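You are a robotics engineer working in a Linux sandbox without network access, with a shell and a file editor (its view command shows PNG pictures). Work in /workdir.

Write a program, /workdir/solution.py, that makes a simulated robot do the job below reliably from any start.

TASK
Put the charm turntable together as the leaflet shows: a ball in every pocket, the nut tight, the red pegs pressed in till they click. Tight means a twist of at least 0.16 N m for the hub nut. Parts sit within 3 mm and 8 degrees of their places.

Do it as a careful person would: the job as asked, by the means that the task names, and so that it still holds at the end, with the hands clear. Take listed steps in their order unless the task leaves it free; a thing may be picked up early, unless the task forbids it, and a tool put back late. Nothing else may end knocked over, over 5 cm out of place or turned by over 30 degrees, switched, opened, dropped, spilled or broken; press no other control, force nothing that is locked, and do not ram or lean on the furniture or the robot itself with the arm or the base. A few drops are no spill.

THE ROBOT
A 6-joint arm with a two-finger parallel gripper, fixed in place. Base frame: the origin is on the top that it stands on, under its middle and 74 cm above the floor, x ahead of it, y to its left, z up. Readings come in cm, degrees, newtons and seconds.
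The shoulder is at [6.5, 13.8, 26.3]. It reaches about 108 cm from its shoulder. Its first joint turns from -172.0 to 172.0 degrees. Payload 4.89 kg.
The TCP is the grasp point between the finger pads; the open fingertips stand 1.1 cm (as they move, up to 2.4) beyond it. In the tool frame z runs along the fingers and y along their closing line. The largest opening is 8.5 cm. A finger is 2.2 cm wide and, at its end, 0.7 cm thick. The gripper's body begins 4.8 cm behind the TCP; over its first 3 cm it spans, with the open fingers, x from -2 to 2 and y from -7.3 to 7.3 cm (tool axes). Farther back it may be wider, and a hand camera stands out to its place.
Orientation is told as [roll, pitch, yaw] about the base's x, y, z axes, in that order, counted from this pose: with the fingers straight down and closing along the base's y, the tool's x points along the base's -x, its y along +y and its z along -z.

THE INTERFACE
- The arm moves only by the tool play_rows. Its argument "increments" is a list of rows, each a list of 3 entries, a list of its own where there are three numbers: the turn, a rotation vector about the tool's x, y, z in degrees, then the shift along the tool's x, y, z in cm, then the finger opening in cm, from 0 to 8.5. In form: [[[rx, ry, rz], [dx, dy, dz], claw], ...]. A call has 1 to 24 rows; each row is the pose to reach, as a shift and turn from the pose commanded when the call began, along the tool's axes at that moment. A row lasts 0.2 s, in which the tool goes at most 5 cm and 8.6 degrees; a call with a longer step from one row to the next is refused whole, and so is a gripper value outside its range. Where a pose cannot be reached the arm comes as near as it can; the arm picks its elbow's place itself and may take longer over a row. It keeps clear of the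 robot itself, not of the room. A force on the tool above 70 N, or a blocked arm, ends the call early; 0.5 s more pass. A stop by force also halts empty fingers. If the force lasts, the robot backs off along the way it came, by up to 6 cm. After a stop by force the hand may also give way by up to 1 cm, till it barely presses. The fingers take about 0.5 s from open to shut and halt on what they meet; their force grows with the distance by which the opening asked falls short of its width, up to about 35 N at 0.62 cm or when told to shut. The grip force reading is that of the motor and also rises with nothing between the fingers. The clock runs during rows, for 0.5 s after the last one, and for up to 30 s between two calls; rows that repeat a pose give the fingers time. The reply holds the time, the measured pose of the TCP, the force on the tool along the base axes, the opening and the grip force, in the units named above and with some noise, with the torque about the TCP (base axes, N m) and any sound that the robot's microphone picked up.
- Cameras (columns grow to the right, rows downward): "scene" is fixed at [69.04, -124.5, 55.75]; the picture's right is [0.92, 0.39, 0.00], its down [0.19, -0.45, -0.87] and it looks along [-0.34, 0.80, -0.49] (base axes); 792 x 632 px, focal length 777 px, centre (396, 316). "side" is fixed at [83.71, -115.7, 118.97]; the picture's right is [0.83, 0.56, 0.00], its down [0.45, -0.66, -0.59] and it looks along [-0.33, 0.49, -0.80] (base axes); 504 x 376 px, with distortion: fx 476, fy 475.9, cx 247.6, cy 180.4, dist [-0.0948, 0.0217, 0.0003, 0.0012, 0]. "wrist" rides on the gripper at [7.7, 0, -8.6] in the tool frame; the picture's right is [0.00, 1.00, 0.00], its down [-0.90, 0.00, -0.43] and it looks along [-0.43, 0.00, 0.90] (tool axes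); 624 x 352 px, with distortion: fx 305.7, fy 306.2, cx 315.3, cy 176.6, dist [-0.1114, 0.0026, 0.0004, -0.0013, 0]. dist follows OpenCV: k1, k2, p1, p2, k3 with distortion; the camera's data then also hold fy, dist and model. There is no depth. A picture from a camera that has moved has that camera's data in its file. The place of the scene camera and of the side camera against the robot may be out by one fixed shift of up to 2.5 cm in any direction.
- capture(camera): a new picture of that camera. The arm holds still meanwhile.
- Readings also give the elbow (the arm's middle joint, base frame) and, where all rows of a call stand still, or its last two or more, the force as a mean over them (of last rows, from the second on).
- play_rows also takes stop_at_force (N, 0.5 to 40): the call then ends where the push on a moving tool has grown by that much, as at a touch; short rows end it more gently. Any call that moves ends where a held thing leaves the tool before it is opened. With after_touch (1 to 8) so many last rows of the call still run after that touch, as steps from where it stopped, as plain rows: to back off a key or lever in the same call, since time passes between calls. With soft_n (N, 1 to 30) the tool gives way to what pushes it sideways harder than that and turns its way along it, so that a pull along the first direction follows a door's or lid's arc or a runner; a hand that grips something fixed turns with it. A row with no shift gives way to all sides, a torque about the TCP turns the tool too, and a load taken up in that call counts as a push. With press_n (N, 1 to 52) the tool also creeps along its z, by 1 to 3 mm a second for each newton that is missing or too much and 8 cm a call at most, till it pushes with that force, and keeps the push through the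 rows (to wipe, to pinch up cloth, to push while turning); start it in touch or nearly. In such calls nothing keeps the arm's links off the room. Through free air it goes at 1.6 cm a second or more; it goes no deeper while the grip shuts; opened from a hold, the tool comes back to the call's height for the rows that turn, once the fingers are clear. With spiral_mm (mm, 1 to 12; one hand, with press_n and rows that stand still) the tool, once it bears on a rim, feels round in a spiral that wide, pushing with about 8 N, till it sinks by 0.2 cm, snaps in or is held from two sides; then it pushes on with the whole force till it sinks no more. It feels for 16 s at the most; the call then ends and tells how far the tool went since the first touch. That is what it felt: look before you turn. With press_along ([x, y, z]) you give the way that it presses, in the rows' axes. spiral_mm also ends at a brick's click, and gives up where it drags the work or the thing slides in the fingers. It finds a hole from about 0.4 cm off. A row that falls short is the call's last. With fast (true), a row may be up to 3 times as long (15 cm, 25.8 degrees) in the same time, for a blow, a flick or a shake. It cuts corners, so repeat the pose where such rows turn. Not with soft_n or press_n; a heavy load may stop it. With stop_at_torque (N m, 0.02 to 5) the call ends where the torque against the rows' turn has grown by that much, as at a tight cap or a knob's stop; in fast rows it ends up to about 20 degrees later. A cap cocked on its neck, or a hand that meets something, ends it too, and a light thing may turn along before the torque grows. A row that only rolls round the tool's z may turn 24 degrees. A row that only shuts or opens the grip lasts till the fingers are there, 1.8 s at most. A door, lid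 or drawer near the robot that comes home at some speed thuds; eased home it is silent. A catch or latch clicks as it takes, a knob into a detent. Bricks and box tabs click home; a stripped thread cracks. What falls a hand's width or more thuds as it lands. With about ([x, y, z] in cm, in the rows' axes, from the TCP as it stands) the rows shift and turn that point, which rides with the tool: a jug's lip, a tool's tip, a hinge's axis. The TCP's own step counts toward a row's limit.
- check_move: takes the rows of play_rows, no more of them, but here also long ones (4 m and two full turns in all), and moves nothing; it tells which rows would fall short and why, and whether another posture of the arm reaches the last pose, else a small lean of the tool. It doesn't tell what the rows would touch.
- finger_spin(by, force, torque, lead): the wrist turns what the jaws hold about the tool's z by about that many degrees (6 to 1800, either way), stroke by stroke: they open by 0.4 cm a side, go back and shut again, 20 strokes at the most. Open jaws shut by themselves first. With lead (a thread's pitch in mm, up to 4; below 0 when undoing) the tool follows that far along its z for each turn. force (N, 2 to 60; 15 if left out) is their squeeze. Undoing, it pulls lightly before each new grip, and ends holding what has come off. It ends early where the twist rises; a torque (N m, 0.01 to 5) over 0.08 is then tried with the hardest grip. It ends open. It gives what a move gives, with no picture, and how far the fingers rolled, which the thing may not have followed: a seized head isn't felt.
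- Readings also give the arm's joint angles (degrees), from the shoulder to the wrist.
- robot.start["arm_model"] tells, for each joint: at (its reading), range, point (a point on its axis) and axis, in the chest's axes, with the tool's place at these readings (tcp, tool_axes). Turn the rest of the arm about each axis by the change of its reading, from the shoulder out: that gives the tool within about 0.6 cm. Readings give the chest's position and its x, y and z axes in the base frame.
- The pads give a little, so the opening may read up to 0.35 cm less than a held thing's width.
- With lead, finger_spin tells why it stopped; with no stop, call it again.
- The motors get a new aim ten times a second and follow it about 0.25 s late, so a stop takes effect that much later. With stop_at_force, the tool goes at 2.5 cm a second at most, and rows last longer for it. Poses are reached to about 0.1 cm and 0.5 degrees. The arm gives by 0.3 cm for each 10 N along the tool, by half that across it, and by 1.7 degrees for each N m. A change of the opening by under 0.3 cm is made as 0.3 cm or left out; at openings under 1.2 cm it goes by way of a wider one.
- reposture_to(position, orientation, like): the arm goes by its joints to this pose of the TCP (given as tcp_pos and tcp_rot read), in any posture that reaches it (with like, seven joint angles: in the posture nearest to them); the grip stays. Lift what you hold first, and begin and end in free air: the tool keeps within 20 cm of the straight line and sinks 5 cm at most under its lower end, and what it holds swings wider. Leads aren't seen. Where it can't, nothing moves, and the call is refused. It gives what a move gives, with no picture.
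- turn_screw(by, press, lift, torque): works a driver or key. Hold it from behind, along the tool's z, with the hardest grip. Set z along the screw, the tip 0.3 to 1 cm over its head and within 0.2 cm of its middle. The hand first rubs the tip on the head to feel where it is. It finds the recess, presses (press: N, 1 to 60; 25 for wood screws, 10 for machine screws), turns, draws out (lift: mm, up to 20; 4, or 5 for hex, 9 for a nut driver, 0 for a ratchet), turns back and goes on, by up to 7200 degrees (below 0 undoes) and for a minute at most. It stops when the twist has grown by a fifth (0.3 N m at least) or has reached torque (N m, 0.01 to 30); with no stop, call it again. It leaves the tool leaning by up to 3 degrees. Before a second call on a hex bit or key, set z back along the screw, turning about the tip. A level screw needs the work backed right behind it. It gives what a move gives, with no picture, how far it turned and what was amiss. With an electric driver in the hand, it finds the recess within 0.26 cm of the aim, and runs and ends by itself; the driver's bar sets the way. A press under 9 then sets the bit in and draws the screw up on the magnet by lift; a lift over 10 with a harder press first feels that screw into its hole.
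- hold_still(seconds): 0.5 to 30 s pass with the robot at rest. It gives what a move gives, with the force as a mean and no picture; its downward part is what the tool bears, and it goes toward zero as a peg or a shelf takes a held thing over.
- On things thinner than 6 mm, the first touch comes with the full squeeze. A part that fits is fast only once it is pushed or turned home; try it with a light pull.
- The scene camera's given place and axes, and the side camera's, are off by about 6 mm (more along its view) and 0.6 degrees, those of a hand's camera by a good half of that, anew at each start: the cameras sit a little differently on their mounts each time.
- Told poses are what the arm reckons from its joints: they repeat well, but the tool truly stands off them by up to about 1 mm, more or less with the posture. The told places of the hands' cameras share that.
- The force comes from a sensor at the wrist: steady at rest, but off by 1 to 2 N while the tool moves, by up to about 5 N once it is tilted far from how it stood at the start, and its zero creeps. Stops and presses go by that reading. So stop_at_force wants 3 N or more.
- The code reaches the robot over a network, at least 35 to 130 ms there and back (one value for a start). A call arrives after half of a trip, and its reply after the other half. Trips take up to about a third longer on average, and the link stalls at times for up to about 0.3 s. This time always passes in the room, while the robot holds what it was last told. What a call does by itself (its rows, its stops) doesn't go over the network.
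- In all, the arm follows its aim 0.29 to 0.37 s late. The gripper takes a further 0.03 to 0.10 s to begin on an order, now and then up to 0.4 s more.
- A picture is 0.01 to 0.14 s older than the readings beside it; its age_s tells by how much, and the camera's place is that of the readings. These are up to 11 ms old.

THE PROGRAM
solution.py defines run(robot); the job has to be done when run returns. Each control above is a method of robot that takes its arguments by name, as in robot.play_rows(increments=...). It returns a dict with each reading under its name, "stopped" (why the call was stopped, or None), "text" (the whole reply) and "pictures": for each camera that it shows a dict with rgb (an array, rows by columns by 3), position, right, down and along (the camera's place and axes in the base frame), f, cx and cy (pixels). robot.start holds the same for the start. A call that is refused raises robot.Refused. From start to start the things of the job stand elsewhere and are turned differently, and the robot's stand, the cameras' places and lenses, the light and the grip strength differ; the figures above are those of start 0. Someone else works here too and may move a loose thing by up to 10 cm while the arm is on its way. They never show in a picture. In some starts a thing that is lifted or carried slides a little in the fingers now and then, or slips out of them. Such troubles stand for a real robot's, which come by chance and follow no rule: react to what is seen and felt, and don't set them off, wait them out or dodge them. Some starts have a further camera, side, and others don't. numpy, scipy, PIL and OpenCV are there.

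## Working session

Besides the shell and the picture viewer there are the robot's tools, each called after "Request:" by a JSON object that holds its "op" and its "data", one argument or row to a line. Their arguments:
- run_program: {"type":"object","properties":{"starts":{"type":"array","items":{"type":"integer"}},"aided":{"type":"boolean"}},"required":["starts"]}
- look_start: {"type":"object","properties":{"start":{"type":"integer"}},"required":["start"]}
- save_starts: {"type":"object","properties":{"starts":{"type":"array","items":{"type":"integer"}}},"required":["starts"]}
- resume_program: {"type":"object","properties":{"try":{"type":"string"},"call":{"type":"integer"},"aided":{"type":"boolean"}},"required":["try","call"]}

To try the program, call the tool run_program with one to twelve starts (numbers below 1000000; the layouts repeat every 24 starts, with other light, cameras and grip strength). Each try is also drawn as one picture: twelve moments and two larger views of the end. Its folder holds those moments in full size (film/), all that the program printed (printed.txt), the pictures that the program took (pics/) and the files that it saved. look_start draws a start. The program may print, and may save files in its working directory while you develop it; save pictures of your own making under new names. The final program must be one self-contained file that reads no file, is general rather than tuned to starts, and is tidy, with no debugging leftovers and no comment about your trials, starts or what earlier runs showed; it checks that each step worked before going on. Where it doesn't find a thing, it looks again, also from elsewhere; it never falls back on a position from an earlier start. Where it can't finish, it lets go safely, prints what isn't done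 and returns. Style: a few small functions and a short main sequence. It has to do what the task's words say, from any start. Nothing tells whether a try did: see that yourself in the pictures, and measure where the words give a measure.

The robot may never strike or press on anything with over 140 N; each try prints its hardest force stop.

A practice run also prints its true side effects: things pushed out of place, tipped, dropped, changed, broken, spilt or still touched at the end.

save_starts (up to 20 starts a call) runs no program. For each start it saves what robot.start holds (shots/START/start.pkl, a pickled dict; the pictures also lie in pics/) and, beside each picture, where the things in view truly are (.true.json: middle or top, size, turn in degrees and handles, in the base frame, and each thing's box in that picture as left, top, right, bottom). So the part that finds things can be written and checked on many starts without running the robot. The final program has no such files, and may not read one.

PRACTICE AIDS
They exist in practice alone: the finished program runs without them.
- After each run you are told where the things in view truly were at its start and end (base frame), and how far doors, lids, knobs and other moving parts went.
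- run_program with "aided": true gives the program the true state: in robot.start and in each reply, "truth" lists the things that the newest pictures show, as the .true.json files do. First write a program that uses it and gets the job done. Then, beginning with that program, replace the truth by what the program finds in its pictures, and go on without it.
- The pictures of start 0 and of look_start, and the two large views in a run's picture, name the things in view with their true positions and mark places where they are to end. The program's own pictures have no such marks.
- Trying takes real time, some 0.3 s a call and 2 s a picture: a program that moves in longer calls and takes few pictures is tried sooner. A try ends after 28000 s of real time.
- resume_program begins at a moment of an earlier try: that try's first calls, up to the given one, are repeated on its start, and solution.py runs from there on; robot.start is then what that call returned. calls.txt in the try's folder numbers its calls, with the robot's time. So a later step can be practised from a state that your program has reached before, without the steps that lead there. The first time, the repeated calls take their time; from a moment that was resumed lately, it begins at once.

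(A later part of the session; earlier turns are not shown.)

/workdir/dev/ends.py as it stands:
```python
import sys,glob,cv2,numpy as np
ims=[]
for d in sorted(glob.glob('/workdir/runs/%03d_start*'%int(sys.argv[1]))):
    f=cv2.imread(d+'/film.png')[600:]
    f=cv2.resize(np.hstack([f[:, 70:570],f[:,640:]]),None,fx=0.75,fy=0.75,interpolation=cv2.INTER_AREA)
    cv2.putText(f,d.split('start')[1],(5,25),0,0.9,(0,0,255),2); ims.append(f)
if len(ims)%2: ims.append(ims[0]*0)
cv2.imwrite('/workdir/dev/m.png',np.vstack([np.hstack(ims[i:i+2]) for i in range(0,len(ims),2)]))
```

View /workdir/dev/m.png

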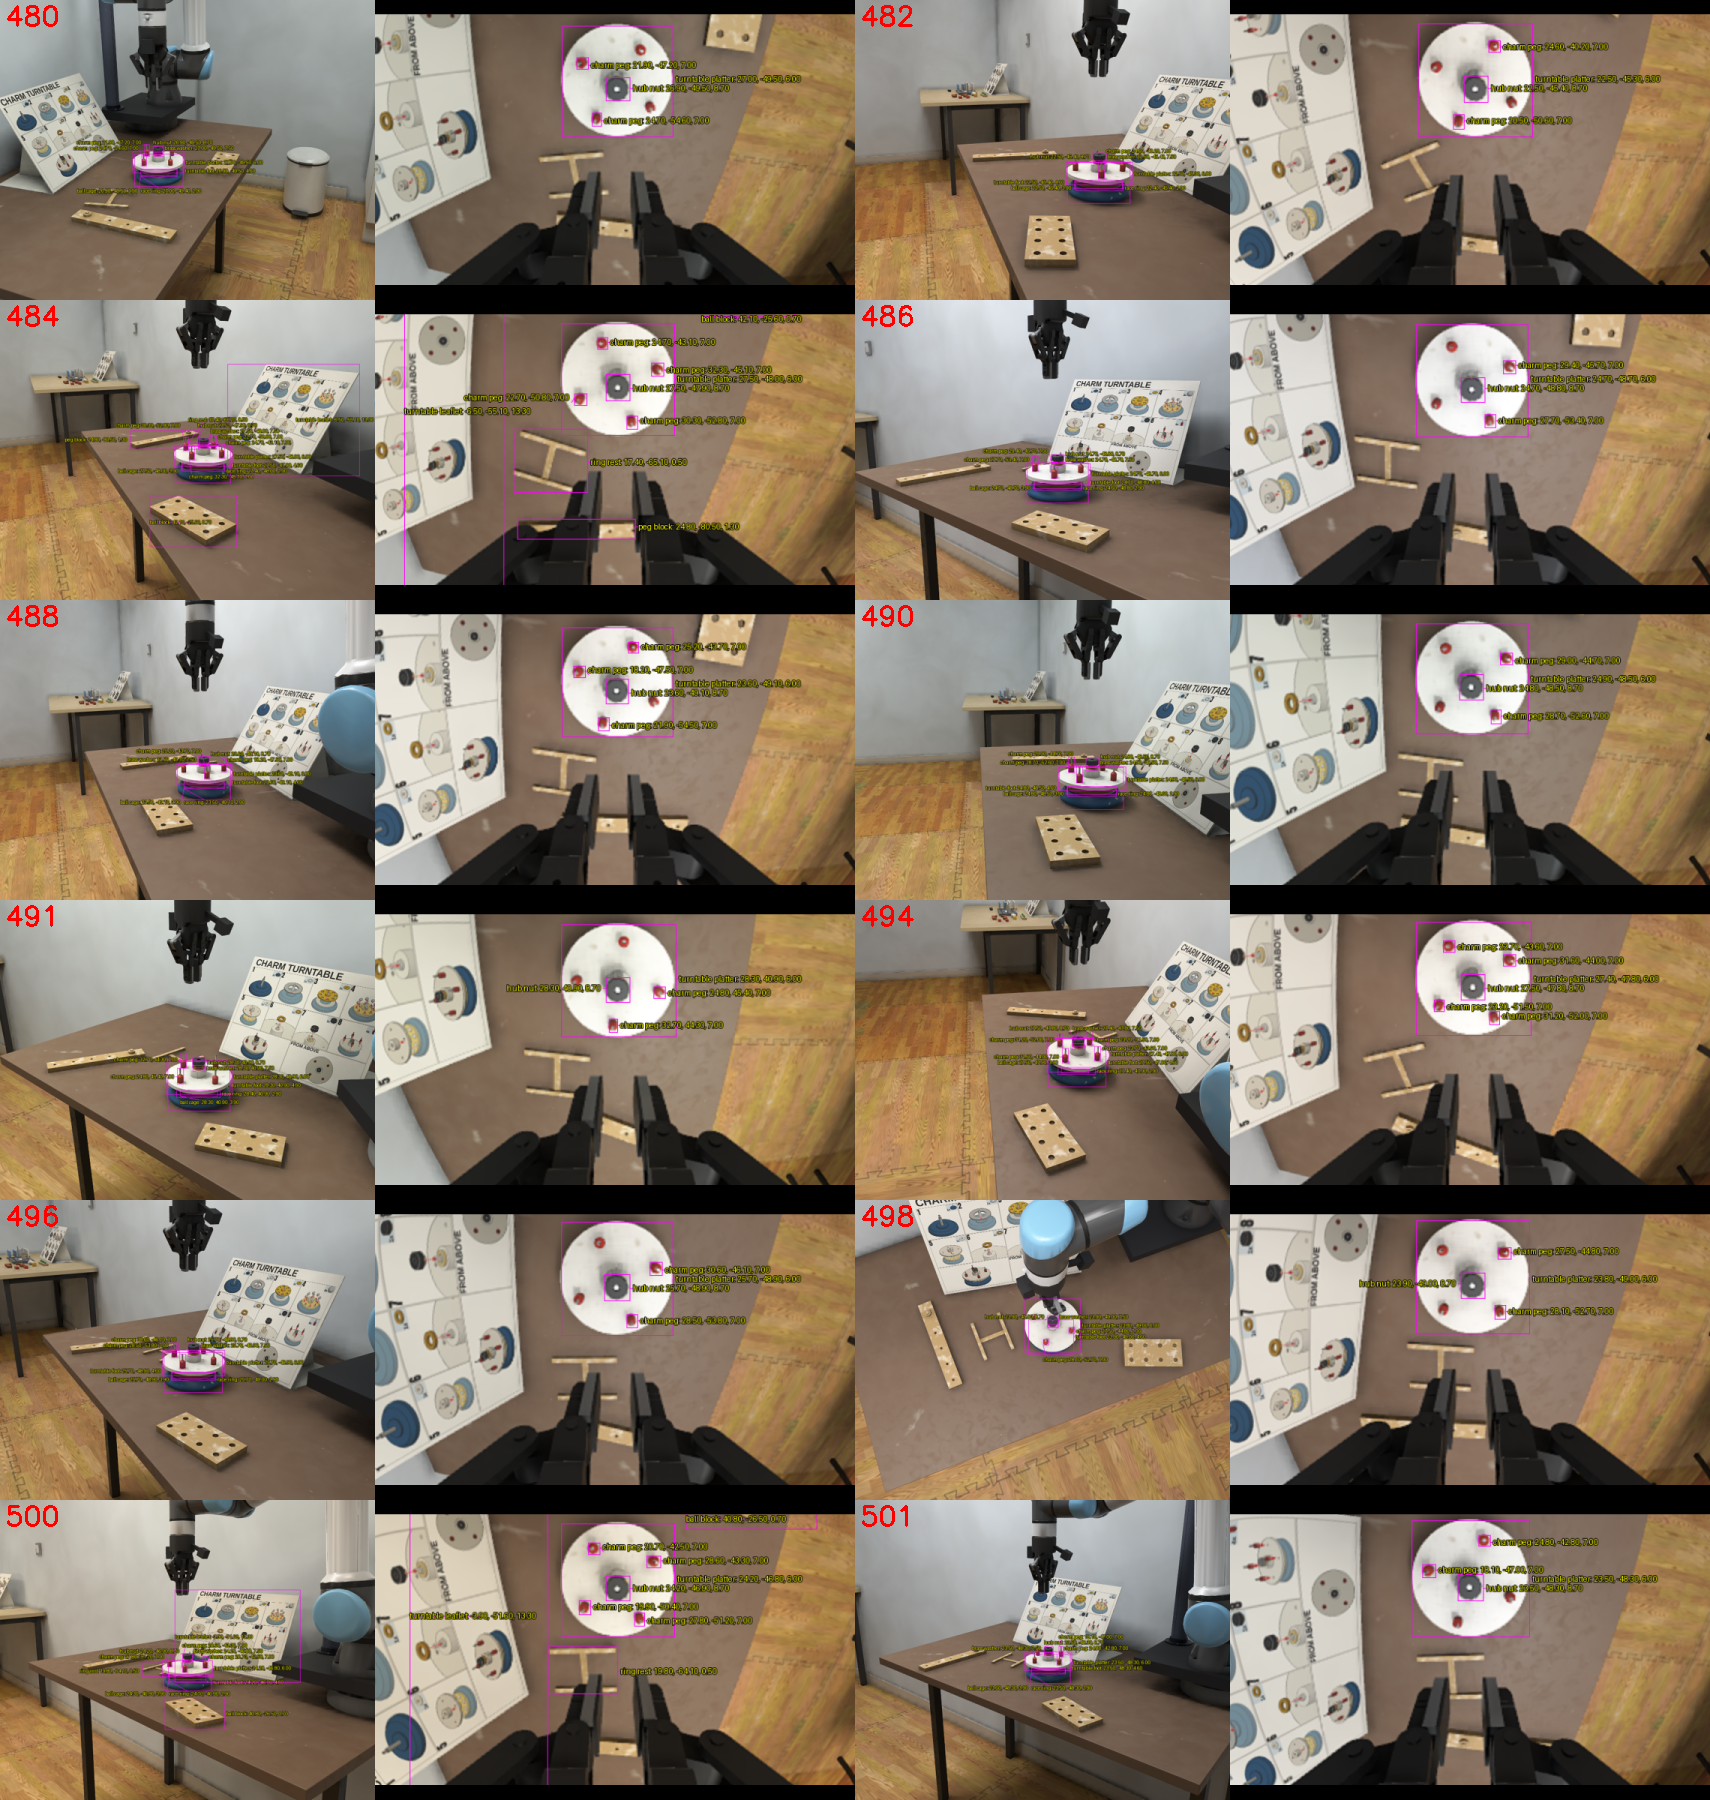

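Request:
{"op": "run_program", "data": {
  "starts": [481,483,485,487,489,492,493,495,497,499,502,503],
  "aided": false
}}

```text
start 481: the program ran to its end; ended at 978 s after 471 calls; force stops 0; side effects: none; picture: runs/055_start481/film.png
truly, at the start (base frame, cm): turntable foot middle [27.1, -46.7, 4.6], turned 75.0 degrees; race ring middle [21.4, -68.1, 1.2], turned 103.0 degrees; ball cage middle [41.1, -67.8, 0.8], turned 100.0 degrees; steel ball middle [39.5, -29.6, 1.9], turned 63.0 degrees; steel ball middle [41.5, -25.8, 1.9], turned 63.0 degrees; steel ball middle [43.4, -22.1, 1.9], turned 63.0 degrees; steel ball middle [45.3, -18.4, 1.9], turned 63.0 degrees; steel ball middle [35.8, -27.6, 1.9], turned 63.0 degrees; steel ball middle [37.7, -23.9, 1.9], turned 63.0 degrees; steel ball middle [39.6, -20.2, 1.9], turned 63.0 degrees; steel ball middle [41.6, -16.4, 1.9], turned 63.0 degrees; turntable platter middle [19.2, -26.5, 1.3], turned 86.0 degrees; brass washer middle [14.4, -86.0, 2.3], turned 104.0 degrees; hub nut middle [40.6, -53.5, 0.9], turned 105.0 degrees; charm peg middle [35.3, -80.8, 2.9], turned 104.0 degrees; charm peg middle [30.4, -82.0, 2.9], turned 104.0 degrees
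truly, at the end (base frame, cm): turntable foot middle [27.1, -46.7, 4.6], turned 75.0 degrees; race ring middle [27.0, -46.7, 2.9], turned 114.0 degrees; ball cage middle [27.2, -46.7, 3.9], turned 93.0 degrees; steel ball middle [30.1, -43.5, 3.9], turned 7.0 degrees; steel ball middle [24.1, -50.0, 3.9], turned -1.0 degrees; steel ball middle [31.6, -46.5, 3.9], turned 93.0 degrees; steel ball middle [30.5, -49.7, 3.9], turned 46.0 degrees; steel ball middle [23.9, -43.8, 3.9], turned 57.0 degrees; steel ball middle [27.0, -42.3, 3.9], turned 40.0 degrees; steel ball middle [27.4, -51.1, 3.9], turned 28.0 degrees; steel ball middle [22.8, -46.9, 3.9], turned 83.0 degrees; turntable platter middle [27.1, -46.6, 6.0], turned 96.0 degrees; brass washer middle [27.1, -46.6, 7.5], turned 122.0 degrees; hub nut middle [27.1, -46.7, 8.7], turned -59.0 degrees; charm peg middle [30.6, -42.3, 7.0], turned 80.0 degrees; charm peg middle [22.7, -43.1, 7.0], turned 121.0 degrees

start 483: the program ran to its end; ended at 912 s after 457 calls; force stops 0; side effects: none; picture: runs/055_start483/film.png
truly, at the start (base frame, cm): turntable foot middle [21.3, -47.1, 4.6], turned 84.0 degrees; race ring middle [11.7, -64.6, 1.2], turned 100.0 degrees; ball cage middle [35.4, -64.5, 0.8], turned 95.0 degrees; steel ball middle [37.6, -42.1, 1.9], turned 88.0 degrees; steel ball middle [37.7, -37.9, 1.9], turned 88.0 degrees; steel ball middle [37.8, -33.7, 1.9], turned 88.0 degrees; steel ball middle [37.9, -29.5, 1.9], turned 88.0 degrees; steel ball middle [33.4, -42.0, 1.9], turned 88.0 degrees; steel ball middle [33.5, -37.8, 1.9], turned 88.0 degrees; steel ball middle [33.6, -33.6, 1.9], turned 88.0 degrees; steel ball middle [33.7, -29.4, 1.9], turned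 88.0 degrees; turntable platter middle [21.6, -27.1, 1.3], turned 93.0 degrees; brass washer middle [14.9, -86.5, 2.3], turned 109.0 degrees; hub nut middle [42.4, -51.6, 0.9], turned 59.0 degrees; charm peg middle [35.2, -79.5, 2.9], turned 109.0 degrees; charm peg middle [30.5, -81.1, 2.9], turned 109.0 degrees
truly, at the end (base frame, cm): turntable foot middle [21.3, -47.1, 4.6], turned 84.0 degrees; race ring middle [21.4, -47.1, 2.9], turned 113.0 degrees; ball cage middle [21.4, -47.1, 3.9], turned 83.0 degrees; steel ball middle [24.8, -44.4, 3.9], turned 53.0 degrees; steel ball middle [21.8, -42.8, 3.9], turned 68.0 degrees; steel ball middle [17.9, -49.9, 3.9], turned 34.0 degrees; steel ball middle [20.8, -51.5, 3.9], turned 67.0 degrees; steel ball middle [25.7, -47.6, 3.9], turned -146.0 degrees; steel ball middle [18.6, -43.7, 3.9], turned 154.0 degrees; steel ball middle [17.0, -46.6, 3.9], turned 128.0 degrees; steel ball middle [24.0, -50.5, 3.9], turned 77.0 degrees; turntable platter middle [21.3, -47.1, 6.0], turned 92.0 degrees; brass washer middle [21.3, -47.1, 7.5], turned 115.0 degrees; hub nut middle [21.3, -47.1, 8.7], turned 114.0 degrees; charm peg middle [25.1, -43.0, 7.0], turned 80.0 degrees; charm peg middle [17.2, -43.3, 7.0], turned 123.0 degrees

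start 485: the program ran to its end; ended at 1020 s after 483 calls; force stops 0; side effects: none; picture: runs/055_start485/film.png
truly, at the start (base frame, cm): turntable foot middle [23.2, -49.2, 4.6], turned 99.0 degrees; race ring middle [19.6, -66.6, 1.2], turned 77.0 degrees; ball cage middle [42.2, -65.0, 0.8], turned 87.0 degrees; steel ball middle [39.4, -28.3, 1.9], turned 97.0 degrees; steel ball middle [38.8, -24.2, 1.9], turned 97.0 degrees; steel ball middle [38.3, -20.0, 1.9], turned 97.0 degrees; steel ball middle [37.8, -15.8, 1.9], turned 97.0 degrees; steel ball middle [35.2, -28.8, 1.9], turned 97.0 degrees; steel ball middle [34.7, -24.7, 1.9], turned 97.0 degrees; steel ball middle [34.2, -20.5, 1.9], turned 97.0 degrees; steel ball middle [33.7, -16.3, 1.9], turned 97.0 degrees; turntable platter middle [20.8, -29.9, 1.3], turned 84.0 degrees; brass washer middle [24.3, -83.1, 2.3], turned 96.0 degrees; hub nut middle [37.8, -35.7, 0.9], turned 125.0 degrees; charm peg middle [45.7, -80.9, 2.9], turned 96.0 degrees; charm peg middle [40.7, -81.4, 2.9], turned 96.0 degrees
truly, at the end (base frame, cm): turntable foot middle [23.2, -49.2, 4.6], turned 99.0 degrees; race ring middle [23.2, -49.2, 2.9], turned 82.0 degrees; ball cage middle [23.3, -49.2, 3.9], turned 72.0 degrees; steel ball middle [19.1, -47.9, 3.9], turned 112.0 degrees; steel ball middle [27.5, -50.6, 3.9], turned 109.0 degrees; steel ball middle [24.6, -45.0, 3.9], turned 65.0 degrees; steel ball middle [25.2, -53.1, 3.9], turned 62.0 degrees; steel ball middle [19.3, -51.2, 3.9], turned 33.0 degrees; steel ball middle [21.3, -45.3, 3.9], turned 71.0 degrees; steel ball middle [27.1, -47.2, 3.9], turned 25.0 degrees; steel ball middle [21.9, -53.4, 3.9], turned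 67.0 degrees; turntable platter middle [23.3, -49.2, 6.0], turned 84.0 degrees; brass washer middle [23.3, -49.2, 7.5], turned 98.0 degrees; hub nut middle [23.2, -49.2, 8.7], turned -176.0 degrees; charm peg middle [27.7, -45.7, 7.0], turned 52.0 degrees; charm peg middle [26.8, -53.6, 7.0], turned 95.0 degrees

start 487: the program ran to its end; ended at 1046 s after 476 calls; force stops 0; side effects: none; picture: runs/055_start487/film.png
truly, at the start (base frame, cm): turntable foot middle [28.2, -49.1, 4.6], turned 85.0 degrees; race ring middle [22.6, -66.2, 1.2], turned 93.0 degrees; ball cage middle [36.6, -68.3, 0.8], turned 94.0 degrees; steel ball middle [45.1, -32.7, 1.9], turned 115.0 degrees; steel ball middle [43.3, -28.9, 1.9], turned 115.0 degrees; steel ball middle [41.6, -25.1, 1.9], turned 115.0 degrees; steel ball middle [39.8, -21.2, 1.9], turned 115.0 degrees; steel ball middle [41.2, -34.5, 1.9], turned 115.0 degrees; steel ball middle [39.5, -30.6, 1.9], turned 115.0 degrees; steel ball middle [37.7, -26.8, 1.9], turned 115.0 degrees; steel ball middle [36.0, -23.0, 1.9], turned 115.0 degrees; turntable platter middle [20.9, -29.2, 1.3], turned 78.0 degrees; brass washer middle [11.7, -84.9, 2.3], turned 104.0 degrees; hub nut middle [40.1, -56.4, 0.9], turned 76.0 degrees; charm peg middle [32.6, -79.9, 2.9], turned 104.0 degrees; charm peg middle [27.7, -81.1, 2.9], turned 104.0 degrees
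truly, at the end (base frame, cm): turntable foot middle [28.2, -49.1, 4.6], turned 85.0 degrees; race ring middle [28.2, -49.1, 2.9], turned 101.0 degrees; ball cage middle [28.3, -49.2, 3.9], turned 89.0 degrees; steel ball middle [32.6, -49.2, 3.9], turned 140.0 degrees; steel ball middle [25.2, -52.3, 3.9], turned 54.0 degrees; steel ball middle [28.3, -53.6, 3.9], turned 86.0 degrees; steel ball middle [28.3, -44.8, 3.9], turned 93.0 degrees; steel ball middle [31.4, -46.1, 3.9], turned 62.0 degrees; steel ball middle [23.8, -49.2, 3.9], turned 149.0 degrees; turntable platter middle [28.2, -49.2, 6.0], turned 79.0 degrees; brass washer middle [28.2, -49.2, 7.5], turned 126.0 degrees; hub nut middle [28.2, -49.1, 8.7], turned -83.0 degrees; charm peg middle [31.3, -53.8, 7.0], turned 113.0 degrees; charm peg middle [23.6, -52.3, 7.0], turned 66.0 degrees; charm peg middle [32.9, -46.1, 7.0], turned 71.0 degrees; charm peg middle [25.1, -44.6, 7.1], turned 119.0 degrees

start 489: the program ran to its end; ended at 920 s after 460 calls; force stops 0; side effects: none; picture: runs/055_start489/film.png
truly, at the start (base frame, cm): turntable foot middle [26.3, -47.0, 4.6], turned 98.0 degrees; race ring middle [13.9, -67.8, 1.2], turned 102.0 degrees; ball cage middle [34.4, -67.2, 0.8], turned 83.0 degrees; steel ball middle [39.6, -28.7, 1.9], turned 79.0 degrees; steel ball middle [40.5, -24.6, 1.9], turned 79.0 degrees; steel ball middle [41.3, -20.5, 1.9], turned 79.0 degrees; steel ball middle [42.1, -16.4, 1.9], turned 79.0 degrees; steel ball middle [35.5, -27.9, 1.9], turned 79.0 degrees; steel ball middle [36.3, -23.8, 1.9], turned 79.0 degrees; steel ball middle [37.1, -19.7, 1.9], turned 79.0 degrees; steel ball middle [38.0, -15.6, 1.9],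 turned 79.0 degrees; turntable platter middle [21.6, -25.7, 1.3], turned 92.0 degrees; brass washer middle [10.1, -79.9, 2.3], turned 87.0 degrees; hub nut middle [40.6, -47.8, 0.9], turned 55.0 degrees; charm peg middle [31.6, -81.1, 2.9], turned 87.0 degrees; charm peg middle [26.6, -80.9, 2.9], turned 87.0 degrees
truly, at the end (base frame, cm): turntable foot middle [26.3, -47.1, 4.6], turned 98.0 degrees; race ring middle [26.3, -47.1, 2.9], turned 118.0 degrees; ball cage middle [26.4, -47.0, 3.9], turned 78.0 degrees; steel ball middle [30.7, -47.9, 3.9], turned 94.0 degrees; steel ball middle [24.0, -43.3, 3.9], turned 61.0 degrees; turntable platter middle [26.4, -47.0, 6.0], turned 100.0 degrees; brass washer middle [26.4, -47.0, 7.5], turned 107.0 degrees; hub nut middle [26.3, -47.1, 8.7], turned -127.0 degrees; charm peg middle [23.2, -51.6, 7.0], turned 67.0 degrees; charm peg middle [31.0, -50.2, 7.0], turned 114.0 degrees; charm peg middle [29.5, -42.4, 7.0], turned 75.0 degrees; charm peg middle [21.8, -43.8, 7.0], turned 119.0 degrees; ring rest middle [13.9, -67.8, 0.5], turned 102.0 degrees; turntable leaflet middle [-5.9, -54.4, 13.3], turned 94.0 degrees; ball block middle [38.5, -22.4, 0.7], turned 79.0 degrees; peg block middle [20.1, -80.5, 1.3], turned 87.0 degrees

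start 492: the program ran to its end; ended at 945 s after 457 calls; force stops 0; side effects: none; picture: runs/055_start492/film.png
truly, at the start (base frame, cm): turntable foot middle [25.2, -49.3, 4.6], turned 92.0 degrees; race ring middle [16.6, -66.7, 1.2], turned 77.0 degrees; ball cage middle [41.3, -63.8, 0.8], turned 80.0 degrees; steel ball middle [45.2, -32.3, 1.9], turned 111.0 degrees; steel ball middle [43.6, -28.4, 1.9], turned 111.0 degrees; steel ball middle [42.1, -24.5, 1.9], turned 111.0 degrees; steel ball middle [40.6, -20.6, 1.9], turned 111.0 degrees; steel ball middle [41.2, -33.8, 1.9], turned 111.0 degrees; steel ball middle [39.7, -29.9, 1.9], turned 111.0 degrees; steel ball middle [38.2, -26.0, 1.9], turned 111.0 degrees; steel ball middle [36.7, -22.1, 1.9], turned 111.0 degrees; turntable platter middle [21.2, -27.1, 1.3], turned 95.0 degrees; brass washer middle [23.7, -81.5, 2.3], turned 97.0 degrees; hub nut middle [42.7, -45.5, 0.9], turned 90.0 degrees; charm peg middle [45.0, -78.7, 2.9], turned 97.0 degrees; charm peg middle [40.1, -79.3, 2.9], turned 97.0 degrees
truly, at the end (base frame, cm): turntable foot middle [25.2, -49.3, 4.6], turned 92.0 degrees; race ring middle [25.1, -49.3, 2.9], turned 88.0 degrees; ball cage middle [25.2, -49.3, 3.9], turned 74.0 degrees; steel ball middle [26.4, -45.0, 3.9], turned 84.0 degrees; steel ball middle [24.1, -53.5, 3.9], turned 77.0 degrees; steel ball middle [29.4, -50.4, 3.9], turned 123.0 degrees; steel ball middle [27.4, -53.1, 3.9], turned 63.0 degrees; steel ball middle [29.1, -47.1, 3.9], turned 48.0 degrees; steel ball middle [23.1, -45.5, 3.9], turned 88.0 degrees; steel ball middle [21.4, -51.5, 3.9], turned 46.0 degrees; steel ball middle [21.0, -48.2, 3.9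], turned 127.0 degrees; turntable platter middle [25.2, -49.2, 6.0], turned 98.0 degrees; brass washer middle [25.2, -49.2, 7.5], turned 102.0 degrees; hub nut middle [25.2, -49.3, 8.7], turned 143.0 degrees; charm peg middle [20.7, -45.9, 7.0], turned 107.0 degrees; charm peg middle [28.5, -44.8, 7.0], turned 72.0 degrees

start 493: the program ran to its end; ended at 1004 s after 482 calls; force stops 0; side effects: none; picture: runs/055_start493/film.png
truly, at the start (base frame, cm): turntable foot middle [22.1, -47.2, 4.6], turned 61.0 degrees; race ring middle [17.6, -66.7, 1.2], turned 72.0 degrees; ball cage middle [38.4, -65.0, 0.8], turned 92.0 degrees; steel ball middle [37.5, -29.2, 1.9], turned 90.0 degrees; steel ball middle [37.6, -25.0, 1.9], turned 90.0 degrees; steel ball middle [37.6, -20.8, 1.9], turned 90.0 degrees; steel ball middle [37.6, -16.6, 1.9], turned 90.0 degrees; steel ball middle [33.3, -29.2, 1.9], turned 90.0 degrees; steel ball middle [33.4, -25.0, 1.9], turned 90.0 degrees; steel ball middle [33.4, -20.8, 1.9], turned 90.0 degrees; steel ball middle [33.4, -16.6, 1.9], turned 90.0 degrees; turntable platter middle [18.1, -26.3, 1.3], turned 91.0 degrees; brass washer middle [19.6, -81.4, 2.3], turned 98.0 degrees; hub nut middle [39.4, -51.5, 0.9], turned 94.0 degrees; charm peg middle [40.9, -78.4, 2.9], turned 98.0 degrees; charm peg middle [35.9, -79.1, 2.9], turned 98.0 degrees
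truly, at the end (base frame, cm): turntable foot middle [22.1, -47.2, 4.6], turned 61.0 degrees; race ring middle [22.1, -47.2, 2.9], turned 77.0 degrees; ball cage middle [22.1, -47.2, 3.9], turned 77.0 degrees; steel ball middle [18.4, -49.5, 3.9], turned 27.0 degrees; steel ball middle [21.1, -51.5, 3.9], turned 73.0 degrees; steel ball middle [23.1, -42.9, 3.9], turned 63.0 degrees; steel ball middle [24.4, -50.9, 3.9], turned 51.0 degrees; steel ball middle [25.8, -44.9, 3.9], turned 35.0 degrees; steel ball middle [17.8, -46.2, 3.9], turned 118.0 degrees; steel ball middle [19.7, -43.5, 3.9], turned 78.0 degrees; steel ball middle [26.3, -48.2, 3.9], turned 107.0 degrees; turntable platter middle [22.1, -47.2, 6.0], turned 98.0 degrees; brass washer middle [22.1, -47.2, 7.5], turned 107.0 degrees; hub nut middle [22.1, -47.2, 8.7], turned 154.0 degrees; charm peg middle [17.7, -43.8, 7.0], turned 110.0 degrees; charm peg middle [25.5, -42.7, 7.0], turned 73.0 degrees
hub nut: the hub nut has slid in the fingers

start 495: the program ran to its end; ended at 1314 s after 640 calls; force stops 0; side effects: none; picture: runs/055_start495/film.png
truly, at the start (base frame, cm): turntable foot middle [26.4, -45.6, 4.6], turned 82.0 degrees; race ring middle [15.6, -65.5, 1.2], turned 89.0 degrees; ball cage middle [31.6, -64.9, 0.8], turned 89.0 degrees; steel ball middle [40.3, -28.5, 1.9], turned 96.0 degrees; steel ball middle [39.8, -24.3, 1.9], turned 96.0 degrees; steel ball middle [39.4, -20.1, 1.9], turned 96.0 degrees; steel ball middle [38.9, -16.0, 1.9], turned 96.0 degrees; steel ball middle [36.1, -29.0, 1.9], turned 96.0 degrees; steel ball middle [35.6, -24.8, 1.9], turned 96.0 degrees; steel ball middle [35.2, -20.6, 1.9], turned 96.0 degrees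; steel ball middle [34.7, -16.4, 1.9], turned 96.0 degrees; turntable platter middle [21.1, -25.6, 1.3], turned 108.0 degrees; brass washer middle [22.6, -80.0, 2.3], turned 72.0 degrees; hub nut middle [42.3, -39.5, 0.9], turned 100.0 degrees; charm peg middle [43.0, -86.8, 2.9], turned 72.0 degrees; charm peg middle [38.2, -85.2, 2.9], turned 72.0 degrees
truly, at the end (base frame, cm): turntable foot middle [26.4, -45.6, 4.6], turned 82.0 degrees; race ring middle [26.4, -45.6, 2.9], turned 100.0 degrees; ball cage middle [26.4, -45.6, 3.9], turned 87.0 degrees; steel ball middle [29.6, -42.6, 3.9], turned 50.0 degrees; steel ball middle [22.0, -45.4, 3.9], turned 122.0 degrees; steel ball middle [23.4, -42.4, 3.9], turned 76.0 degrees; steel ball middle [26.5, -41.2, 3.9], turned 82.0 degrees; steel ball middle [23.1, -48.6, 3.9], turned 42.0 degrees; turntable platter middle [26.4, -45.5, 6.0], turned 117.0 degrees; brass washer middle [26.4, -45.5, 7.5], turned 80.0 degrees; hub nut middle [26.4, -45.6, 8.7], turned 151.0 degrees; charm peg middle [24.6, -50.8, 7.0], turned 67.0 degrees; charm peg middle [31.7, -47.3, 7.0], turned 107.0 degrees; charm peg middle [28.2, -40.2, 7.0], turned 68.0 degrees; charm peg middle [21.1, -43.7, 7.0], turned 111.0 degrees; ring rest middle [15.7, -65.5, 0.5], turned 88.0 degrees
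peg: the peg did not click
peg: the peg is not in the fingers

start 497: the program ran to its end; ended at 942 s after 465 calls; force stops 0; side effects: none; picture: runs/055_start497/film.png
truly, at the start (base frame, cm): turntable foot middle [30.0, -50.7, 4.6], turned 89.0 degrees; race ring middle [13.0, -63.6, 1.2], turned 105.0 degrees; ball cage middle [30.3, -67.0, 0.8], turned 102.0 degrees; steel ball middle [45.5, -31.1, 1.9], turned 97.0 degrees; steel ball middle [45.0, -26.9, 1.9], turned 97.0 degrees; steel ball middle [44.5, -22.7, 1.9], turned 97.0 degrees; steel ball middle [44.0, -18.5, 1.9], turned 97.0 degrees; steel ball middle [41.3, -31.6, 1.9], turned 97.0 degrees; steel ball middle [40.8, -27.4, 1.9], turned 97.0 degrees; steel ball middle [40.3, -23.2, 1.9], turned 97.0 degrees; steel ball middle [39.8, -19.0, 1.9], turned 97.0 degrees; turntable platter middle [24.2, -24.4, 1.3], turned 61.0 degrees; brass washer middle [22.6, -78.9, 2.3], turned 62.0 degrees; hub nut middle [44.9, -47.8, 0.9], turned 56.0 degrees; charm peg middle [41.6, -88.8, 2.9], turned 62.0 degrees; charm peg middle [37.2, -86.5, 2.9], turned 62.0 degrees
truly, at the end (base frame, cm): turntable foot middle [30.0, -50.7, 4.6], turned 89.0 degrees; race ring middle [29.9, -50.7, 2.9], turned 125.0 degrees; ball cage middle [29.9, -50.7, 3.9], turned 105.0 degrees; steel ball middle [28.8, -46.5, 3.9], turned 75.0 degrees; steel ball middle [34.2, -49.6, 3.9], turned 135.0 degrees; steel ball middle [31.1, -55.0, 3.9], turned 69.0 degrees; steel ball middle [33.7, -52.9, 3.9], turned 86.0 degrees; steel ball middle [32.1, -46.9, 3.9], turned 66.0 degrees; steel ball middle [27.7, -54.6, 3.9], turned 68.0 degrees; steel ball middle [25.7, -51.9, 3.9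], turned 12.0 degrees; steel ball middle [26.1, -48.5, 3.9], turned 93.0 degrees; turntable platter middle [29.9, -50.7, 6.0], turned 64.0 degrees; brass washer middle [29.9, -50.7, 7.5], turned 81.0 degrees; hub nut middle [30.0, -50.7, 8.7], turned -141.0 degrees; charm peg middle [31.8, -56.1, 7.0], turned 61.0 degrees; charm peg middle [35.2, -48.9, 7.0], turned 4.0 degrees

start 499: the program ran to its end; ended at 1021 s after 494 calls; force stops 0; side effects: none; picture: runs/055_start499/film.png
truly, at the start (base frame, cm): turntable foot middle [27.1, -49.2, 4.6], turned 100.0 degrees; race ring middle [19.4, -68.4, 1.2], turned 85.0 degrees; ball cage middle [37.7, -68.0, 0.8], turned 106.0 degrees; steel ball middle [41.0, -30.4, 1.9], turned 103.0 degrees; steel ball middle [40.0, -26.3, 1.9], turned 103.0 degrees; steel ball middle [39.1, -22.2, 1.9], turned 103.0 degrees; steel ball middle [38.2, -18.1, 1.9], turned 103.0 degrees; steel ball middle [36.9, -31.3, 1.9], turned 103.0 degrees; steel ball middle [35.9, -27.2, 1.9], turned 103.0 degrees; steel ball middle [35.0, -23.1, 1.9], turned 103.0 degrees; steel ball middle [34.1, -19.0, 1.9], turned 103.0 degrees; turntable platter middle [20.4, -26.0, 1.3], turned 92.0 degrees; brass washer middle [23.1, -79.7, 2.3], turned 71.0 degrees; hub nut middle [42.4, -40.5, 0.9], turned 118.0 degrees; charm peg middle [43.4, -86.8, 2.9], turned 71.0 degrees; charm peg middle [38.7, -85.2, 2.9], turned 71.0 degrees
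truly, at the end (base frame, cm): turntable foot middle [27.1, -49.2, 4.6], turned 100.0 degrees; race ring middle [27.1, -49.3, 2.9], turned 95.0 degrees; ball cage middle [27.1, -49.3, 3.9], turned 97.0 degrees; steel ball middle [22.7, -49.8, 3.9], turned 12.0 degrees; steel ball middle [24.3, -52.8, 3.9], turned 58.0 degrees; steel ball middle [30.5, -52.0, 3.9], turned 100.0 degrees; steel ball middle [31.4, -48.8, 3.9], turned 147.0 degrees; steel ball middle [27.6, -53.7, 3.9], turned 97.0 degrees; steel ball middle [23.6, -46.6, 3.9], turned 100.0 degrees; turntable platter middle [27.1, -49.2, 6.0], turned 97.0 degrees; brass washer middle [27.1, -49.2, 7.5], turned 75.0 degrees; hub nut middle [27.1, -49.2, 8.7], turned 178.0 degrees; charm peg middle [22.7, -45.8, 7.0], turned 82.0 degrees; charm peg middle [30.5, -44.8, 7.0], turned 46.0 degrees; charm peg middle [23.7, -53.6, 7.0], turned 48.0 degrees; charm peg middle [31.5, -52.7, 7.0], turned 92.0 degrees
ball cage: the fingers did not close on the ball cage

start 502: the program ran to its end; ended at 960 s after 456 calls; force stops 0; side effects: none; picture: runs/055_start502/film.png
truly, at the start (base frame, cm): turntable foot middle [25.5, -49.0, 4.6], turned 81.0 degrees; race ring middle [15.7, -67.6, 1.2], turned 86.0 degrees; ball cage middle [35.8, -66.6, 0.8], turned 98.0 degrees; steel ball middle [44.8, -31.4, 1.9], turned 100.0 degrees; steel ball middle [44.1, -27.3, 1.9], turned 100.0 degrees; steel ball middle [43.4, -23.1, 1.9], turned 100.0 degrees; steel ball middle [42.6, -19.0, 1.9], turned 100.0 degrees; steel ball middle [40.7, -32.1, 1.9], turned 100.0 degrees; steel ball middle [39.9, -28.0, 1.9], turned 100.0 degrees; steel ball middle [39.2, -23.8, 1.9], turned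 100.0 degrees; steel ball middle [38.5, -19.7, 1.9], turned 100.0 degrees; turntable platter middle [22.3, -27.4, 1.3], turned 120.0 degrees; brass washer middle [10.4, -80.5, 2.3], turned 86.0 degrees; hub nut middle [42.5, -39.8, 0.9], turned 114.0 degrees; charm peg middle [31.8, -82.2, 2.9], turned 86.0 degrees; charm peg middle [26.8, -81.8, 2.9], turned 86.0 degrees
truly, at the end (base frame, cm): turntable foot middle [25.4, -49.0, 4.6], turned 81.0 degrees; race ring middle [25.4, -49.0, 2.9], turned 97.0 degrees; ball cage middle [25.5, -49.0, 3.9], turned 93.0 degrees; steel ball middle [25.2, -44.6, 3.9], turned 72.0 degrees; steel ball middle [21.0, -49.3, 3.9], turned 130.0 degrees; steel ball middle [25.8, -53.4, 3.9], turned 65.0 degrees; steel ball middle [22.6, -52.3, 3.9], turned 42.0 degrees; steel ball middle [29.8, -48.8, 3.9], turned 139.0 degrees; steel ball middle [22.1, -46.0, 3.9], turned 88.0 degrees; steel ball middle [28.8, -51.9, 3.9], turned 83.0 degrees; steel ball middle [28.3, -45.8, 3.9], turned 45.0 degrees; turntable platter middle [25.5, -48.9, 6.0], turned 125.0 degrees; brass washer middle [25.5, -48.9, 7.5], turned 108.0 degrees; hub nut middle [25.4, -49.0, 8.7], turned 172.0 degrees; charm peg middle [31.0, -49.9, 7.0], turned 132.0 degrees; charm peg middle [24.4, -54.4, 7.0], turned 93.0 degrees

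start 503: the program ran to its end; ended at 1064 s after 501 calls; force stops 0; side effects: none; picture: runs/055_start503/film.png
truly, at the start (base frame, cm): turntable foot middle [23.3, -44.9, 4.6], turned 88.0 degrees; race ring middle [16.3, -63.9, 1.2], turned 93.0 degrees; ball cage middle [32.3, -68.0, 0.8], turned 84.0 degrees; steel ball middle [45.7, -32.6, 1.9], turned 104.0 degrees; steel ball middle [44.6, -28.6, 1.9], turned 104.0 degrees; steel ball middle [43.6, -24.5, 1.9], turned 104.0 degrees; steel ball middle [42.5, -20.4, 1.9], turned 104.0 degrees; steel ball middle [41.6, -33.7, 1.9], turned 104.0 degrees; steel ball middle [40.6, -29.6, 1.9], turned 104.0 degrees; steel ball middle [39.5, -25.5, 1.9], turned 104.0 degrees; steel ball middle [38.5, -21.5, 1.9], turned 104.0 degrees; turntable platter middle [25.4, -23.0, 1.3], turned 84.0 degrees; brass washer middle [18.8, -79.7, 2.3], turned 81.0 degrees; hub nut middle [39.1, -48.5, 0.9], turned 64.0 degrees; charm peg middle [40.1, -82.9, 2.9], turned 81.0 degrees; charm peg middle [35.1, -82.1, 2.9], turned 81.0 degrees
truly, at the end (base frame, cm): turntable foot middle [23.3, -44.8, 4.6], turned 88.0 degrees; race ring middle [23.2, -44.9, 2.9], turned 102.0 degrees; ball cage middle [23.2, -44.8, 3.9], turned 77.0 degrees; steel ball middle [20.9, -41.1, 3.9], turned 100.0 degrees; steel ball middle [25.5, -48.5, 3.9], turned 77.0 degrees; steel ball middle [18.9, -43.8, 3.9], turned 115.0 degrees; steel ball middle [22.3, -49.1, 3.9], turned 71.0 degrees; steel ball middle [24.3, -40.5, 3.9], turned 74.0 degrees; steel ball middle [26.9, -42.5, 3.9], turned 40.0 degrees; steel ball middle [27.5, -45.8, 3.9], turned 112.0 degrees; steel ball middle [19.5, -47.1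, 3.9], turned 24.0 degrees; turntable platter middle [23.2, -44.8, 6.0], turned 72.0 degrees; brass washer middle [23.3, -44.8, 7.5], turned 85.0 degrees; hub nut middle [23.3, -44.8, 8.7], turned 126.0 degrees; charm peg middle [18.3, -47.4, 7.0], turned 29.0 degrees; charm peg middle [28.2, -42.3, 7.0], turned 35.0 degrees
hub nut: the hub nut has slid in the fingers
```

```bash
cd /workdir && python3 dev/ends.py 55; for s in runs/055_start*; do echo "== $s"; cat $s/printed.txt; done; ls runs/055_start495; head -3 runs/055_start495/calls.txt; echo; for s in runs/055_start*; do echo -n "$s clicks: "; grep -ci click $s/calls.txt; done
```

```text
== runs/055_start481
== runs/055_start483
== runs/055_start485
== runs/055_start487
== runs/055_start489
== runs/055_start492
== runs/055_start493
hub nut: the hub nut has slid in the fingers
== runs/055_start495
peg: the peg did not click
peg: the peg is not in the fingers
== runs/055_start497
== runs/055_start499
ball cage: the fingers did not close on the ball cage
== runs/055_start502
== runs/055_start503
hub nut: the hub nut has slid in the fingers
calls.txt
film
film.png
pics
printed.txt
solution.py
1 0.1 s capture
2 0.2 s capture
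3 1.5 s play_rows

runs/055_start481 clicks: 0
runs/055_start483 clicks: 0
runs/055_start485 clicks: 0
runs/055_start487 clicks: 0
runs/055_start489 clicks: 0
runs/055_start492 clicks: 0
runs/055_start493 clicks: 0
runs/055_start495 clicks: 0
runs/055_start497 clicks: 0
runs/055_start499 clicks: 0
runs/055_start502 clicks: 0
runs/055_start503 clicks: 0
```

View /workdir/dev/m.png

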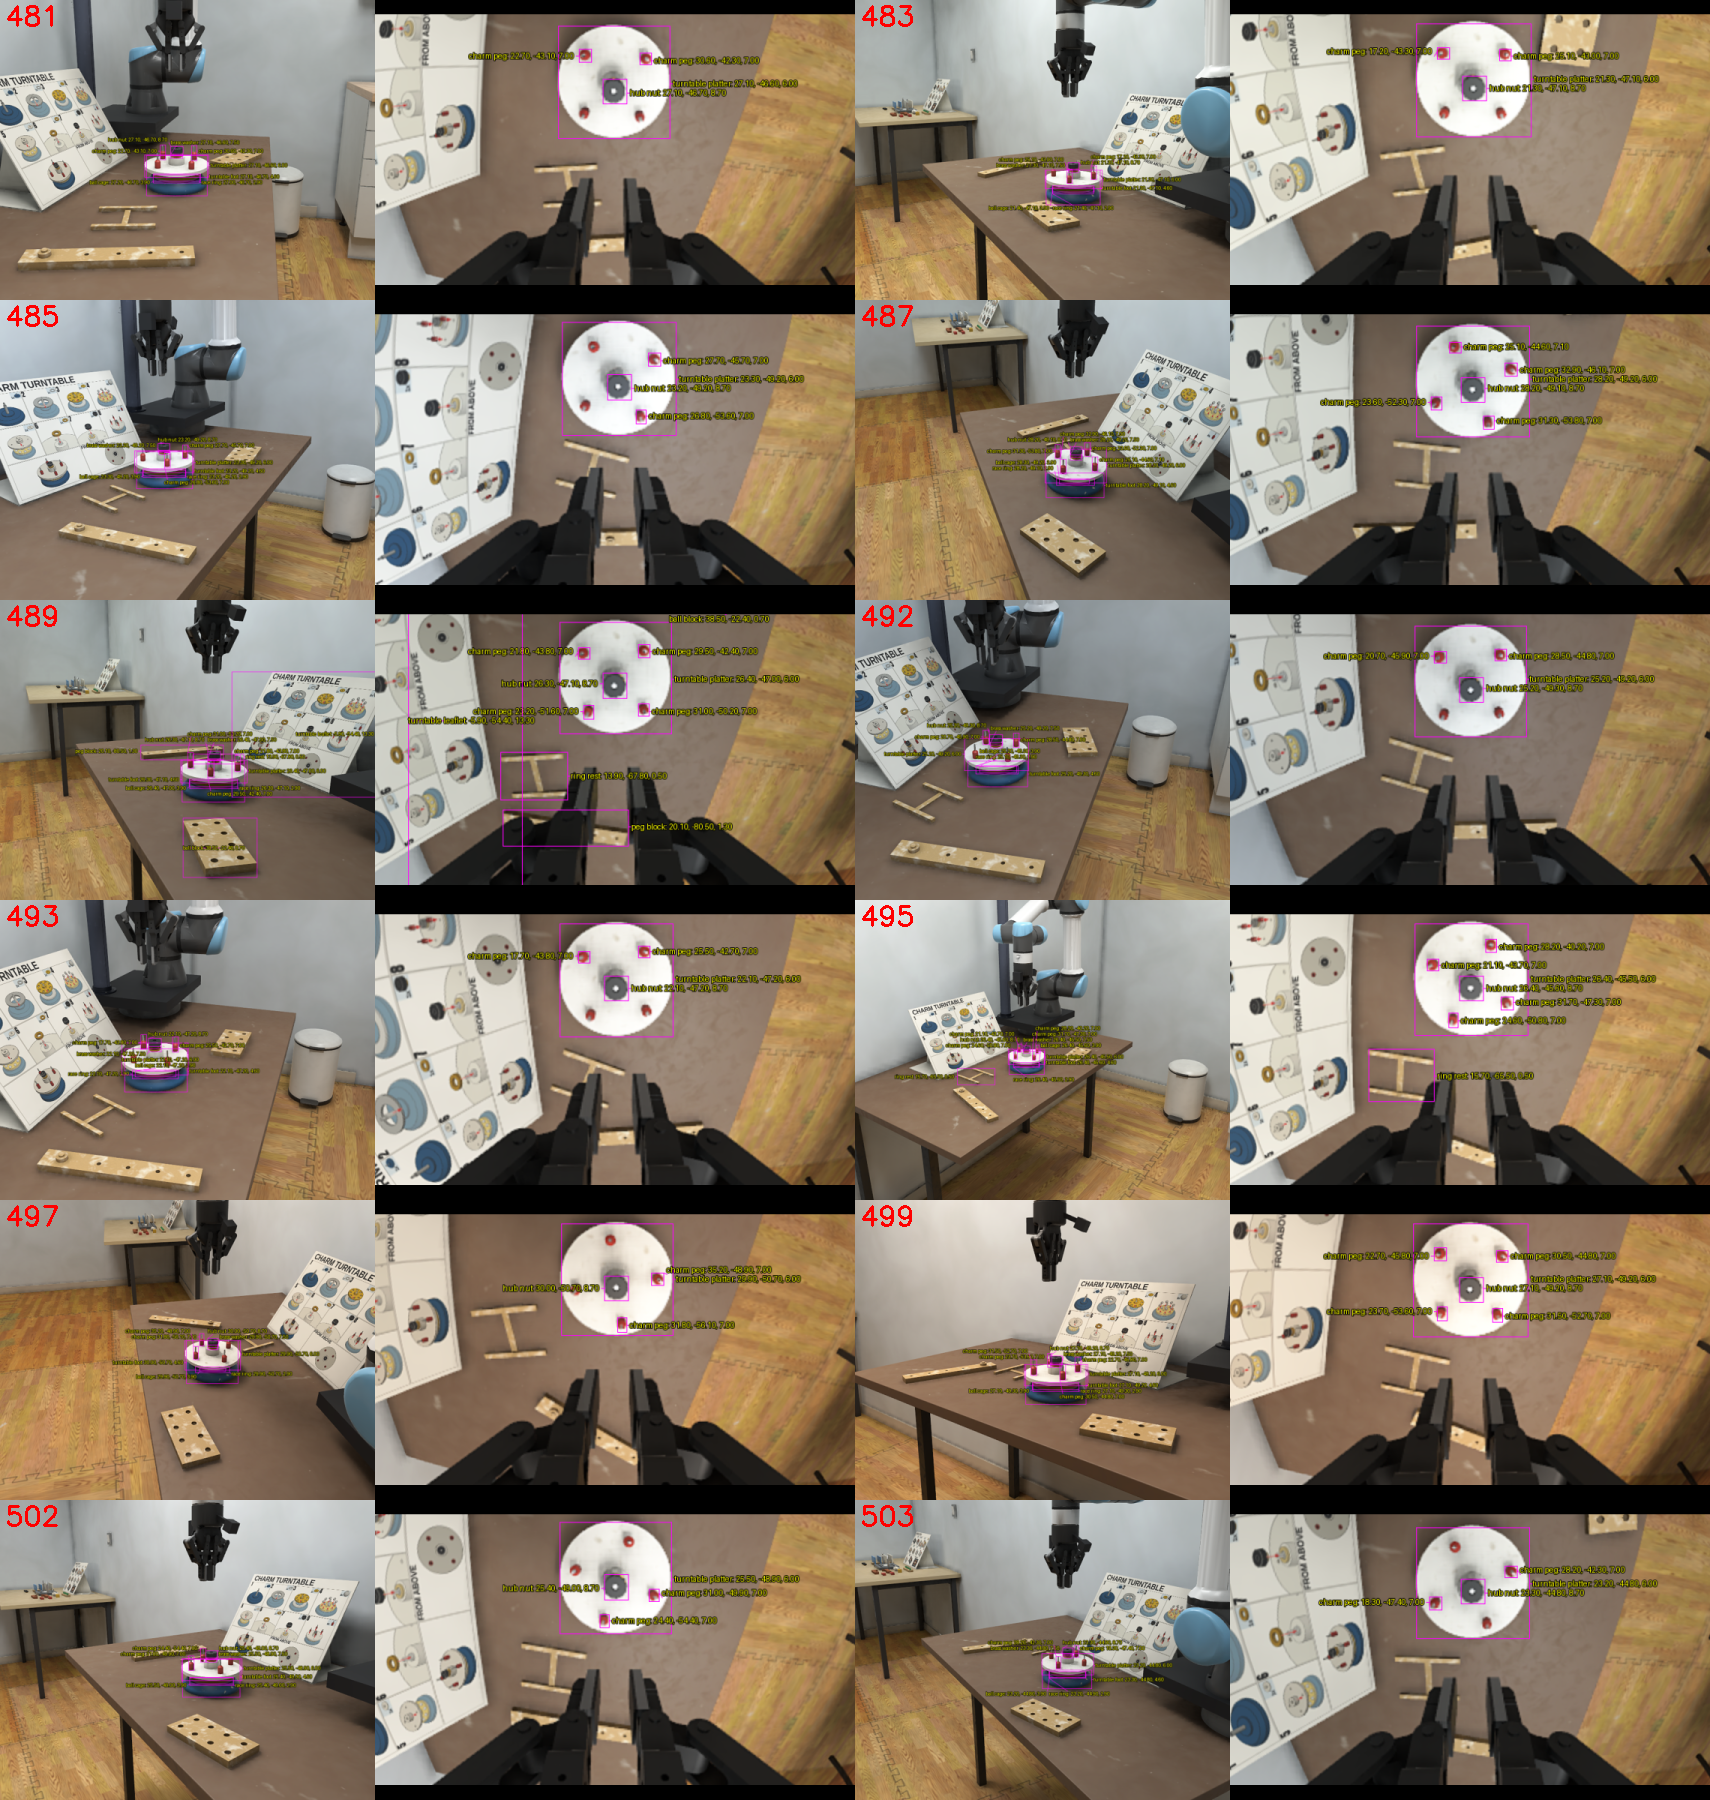

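```bash
cd /workdir && grep -n "^def \|^class " solution.py | sed -n 1,200p
```

```text
22:class Trouble(Exception):
26:class Slipped(Trouble):
30:class Missing(Trouble):
36:def turn(rotvec):
41:def rotvec(matrix):
45:def radial(degrees):
50:def bearing(vector):
54:def at_height(point, z):
58:def apart(a, b):
64:class Pose:
91:class Edge:
113:def rim(radius, z, count, cue, shown="all", middle=(0, 0, 0), hole=False):
118:def flanks(low, high, count, cue):
127:class Part:
183:def fingertip_reach(width):
188:def edge_image(rgb, cue):
196:def blob_image(rgb, cue):
223:class View:
286:def blobs(view, part, around, span, count):
312:def spun(view, part, pose):
328:def match_edges(view, part, pose, window):
357:def misses(view, pose, match):
362:def softened(residuals, scale):
372:def fit(views, part, guess, slack, windows=NARROW, axes=np.eye(3), correction=None):
400:def best(fits):
404:def is_ball(view, point):
410:def is_filled(view, disc, hole):
425:def attitudes(view, part, pos, axis):
437:def sightings(view, part, around, span, axis=None):
471:def wrapped(degrees):
475:def heading(pos):
480:def lean_for(pos):
491:def stance(pos, twist=0.0, lean=None):
497:def unfold(pose):
505:def fold(q):
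510:def waypoints(start, goal, step):
519:class Arm:
628:def forecourt(place):
634:def upright(pose, z):
638:def swing_to(axis, goal):
644:def gripping(part, pose, rot):
651:def crossing(views, points):
658:class Bench:
880:def way_out(part, place):
886:def reach(arm, goal, opening, way=UP):
898:def grasp(arm, part, pose, goal):
913:def lift(arm):
918:def holds(bench, part, pose):
938:def lay_out(arm, bench, part, pose):
956:def draw_out(arm, bench, part, pose):
969:def locate(arm, bench, part):
982:def take(arm, bench, part, pose, twist=None):
987:def put_back(arm):
995:def measure_hold(arm):
1009:def presenting(hold, place, twist):
1016:def bring(arm, place, twist=0.0):
1023:def slide_on(arm, seat):
1035:def tangential(place, axis):
1044:def get_ready(arm, bench, part):
1052:def push_ring(arm, bench, ring):
1064:def fit_ring(arm, bench, part):
1081:def fit_on_spindle(arm, bench, part):
1092:def fit_ball(arm, bench, part):
1105:def start_nut(arm, bench):
1114:def fit_nut(arm, bench, part):
1132:def probes(place, count):
1138:def stand_up(arm, bench, pose):
1161:def press_home(arm):
1175:def plug_in(arm, bench, socket):
1191:def press_again(arm, bench, sockets):
1201:def fit_peg(arm, bench, part):
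1221:def recover(arm, bench, part, trouble):
1234:def complete(arm, bench, step, part, rounds):
1252:def stand_clear(arm):
1261:def run(robot):
```

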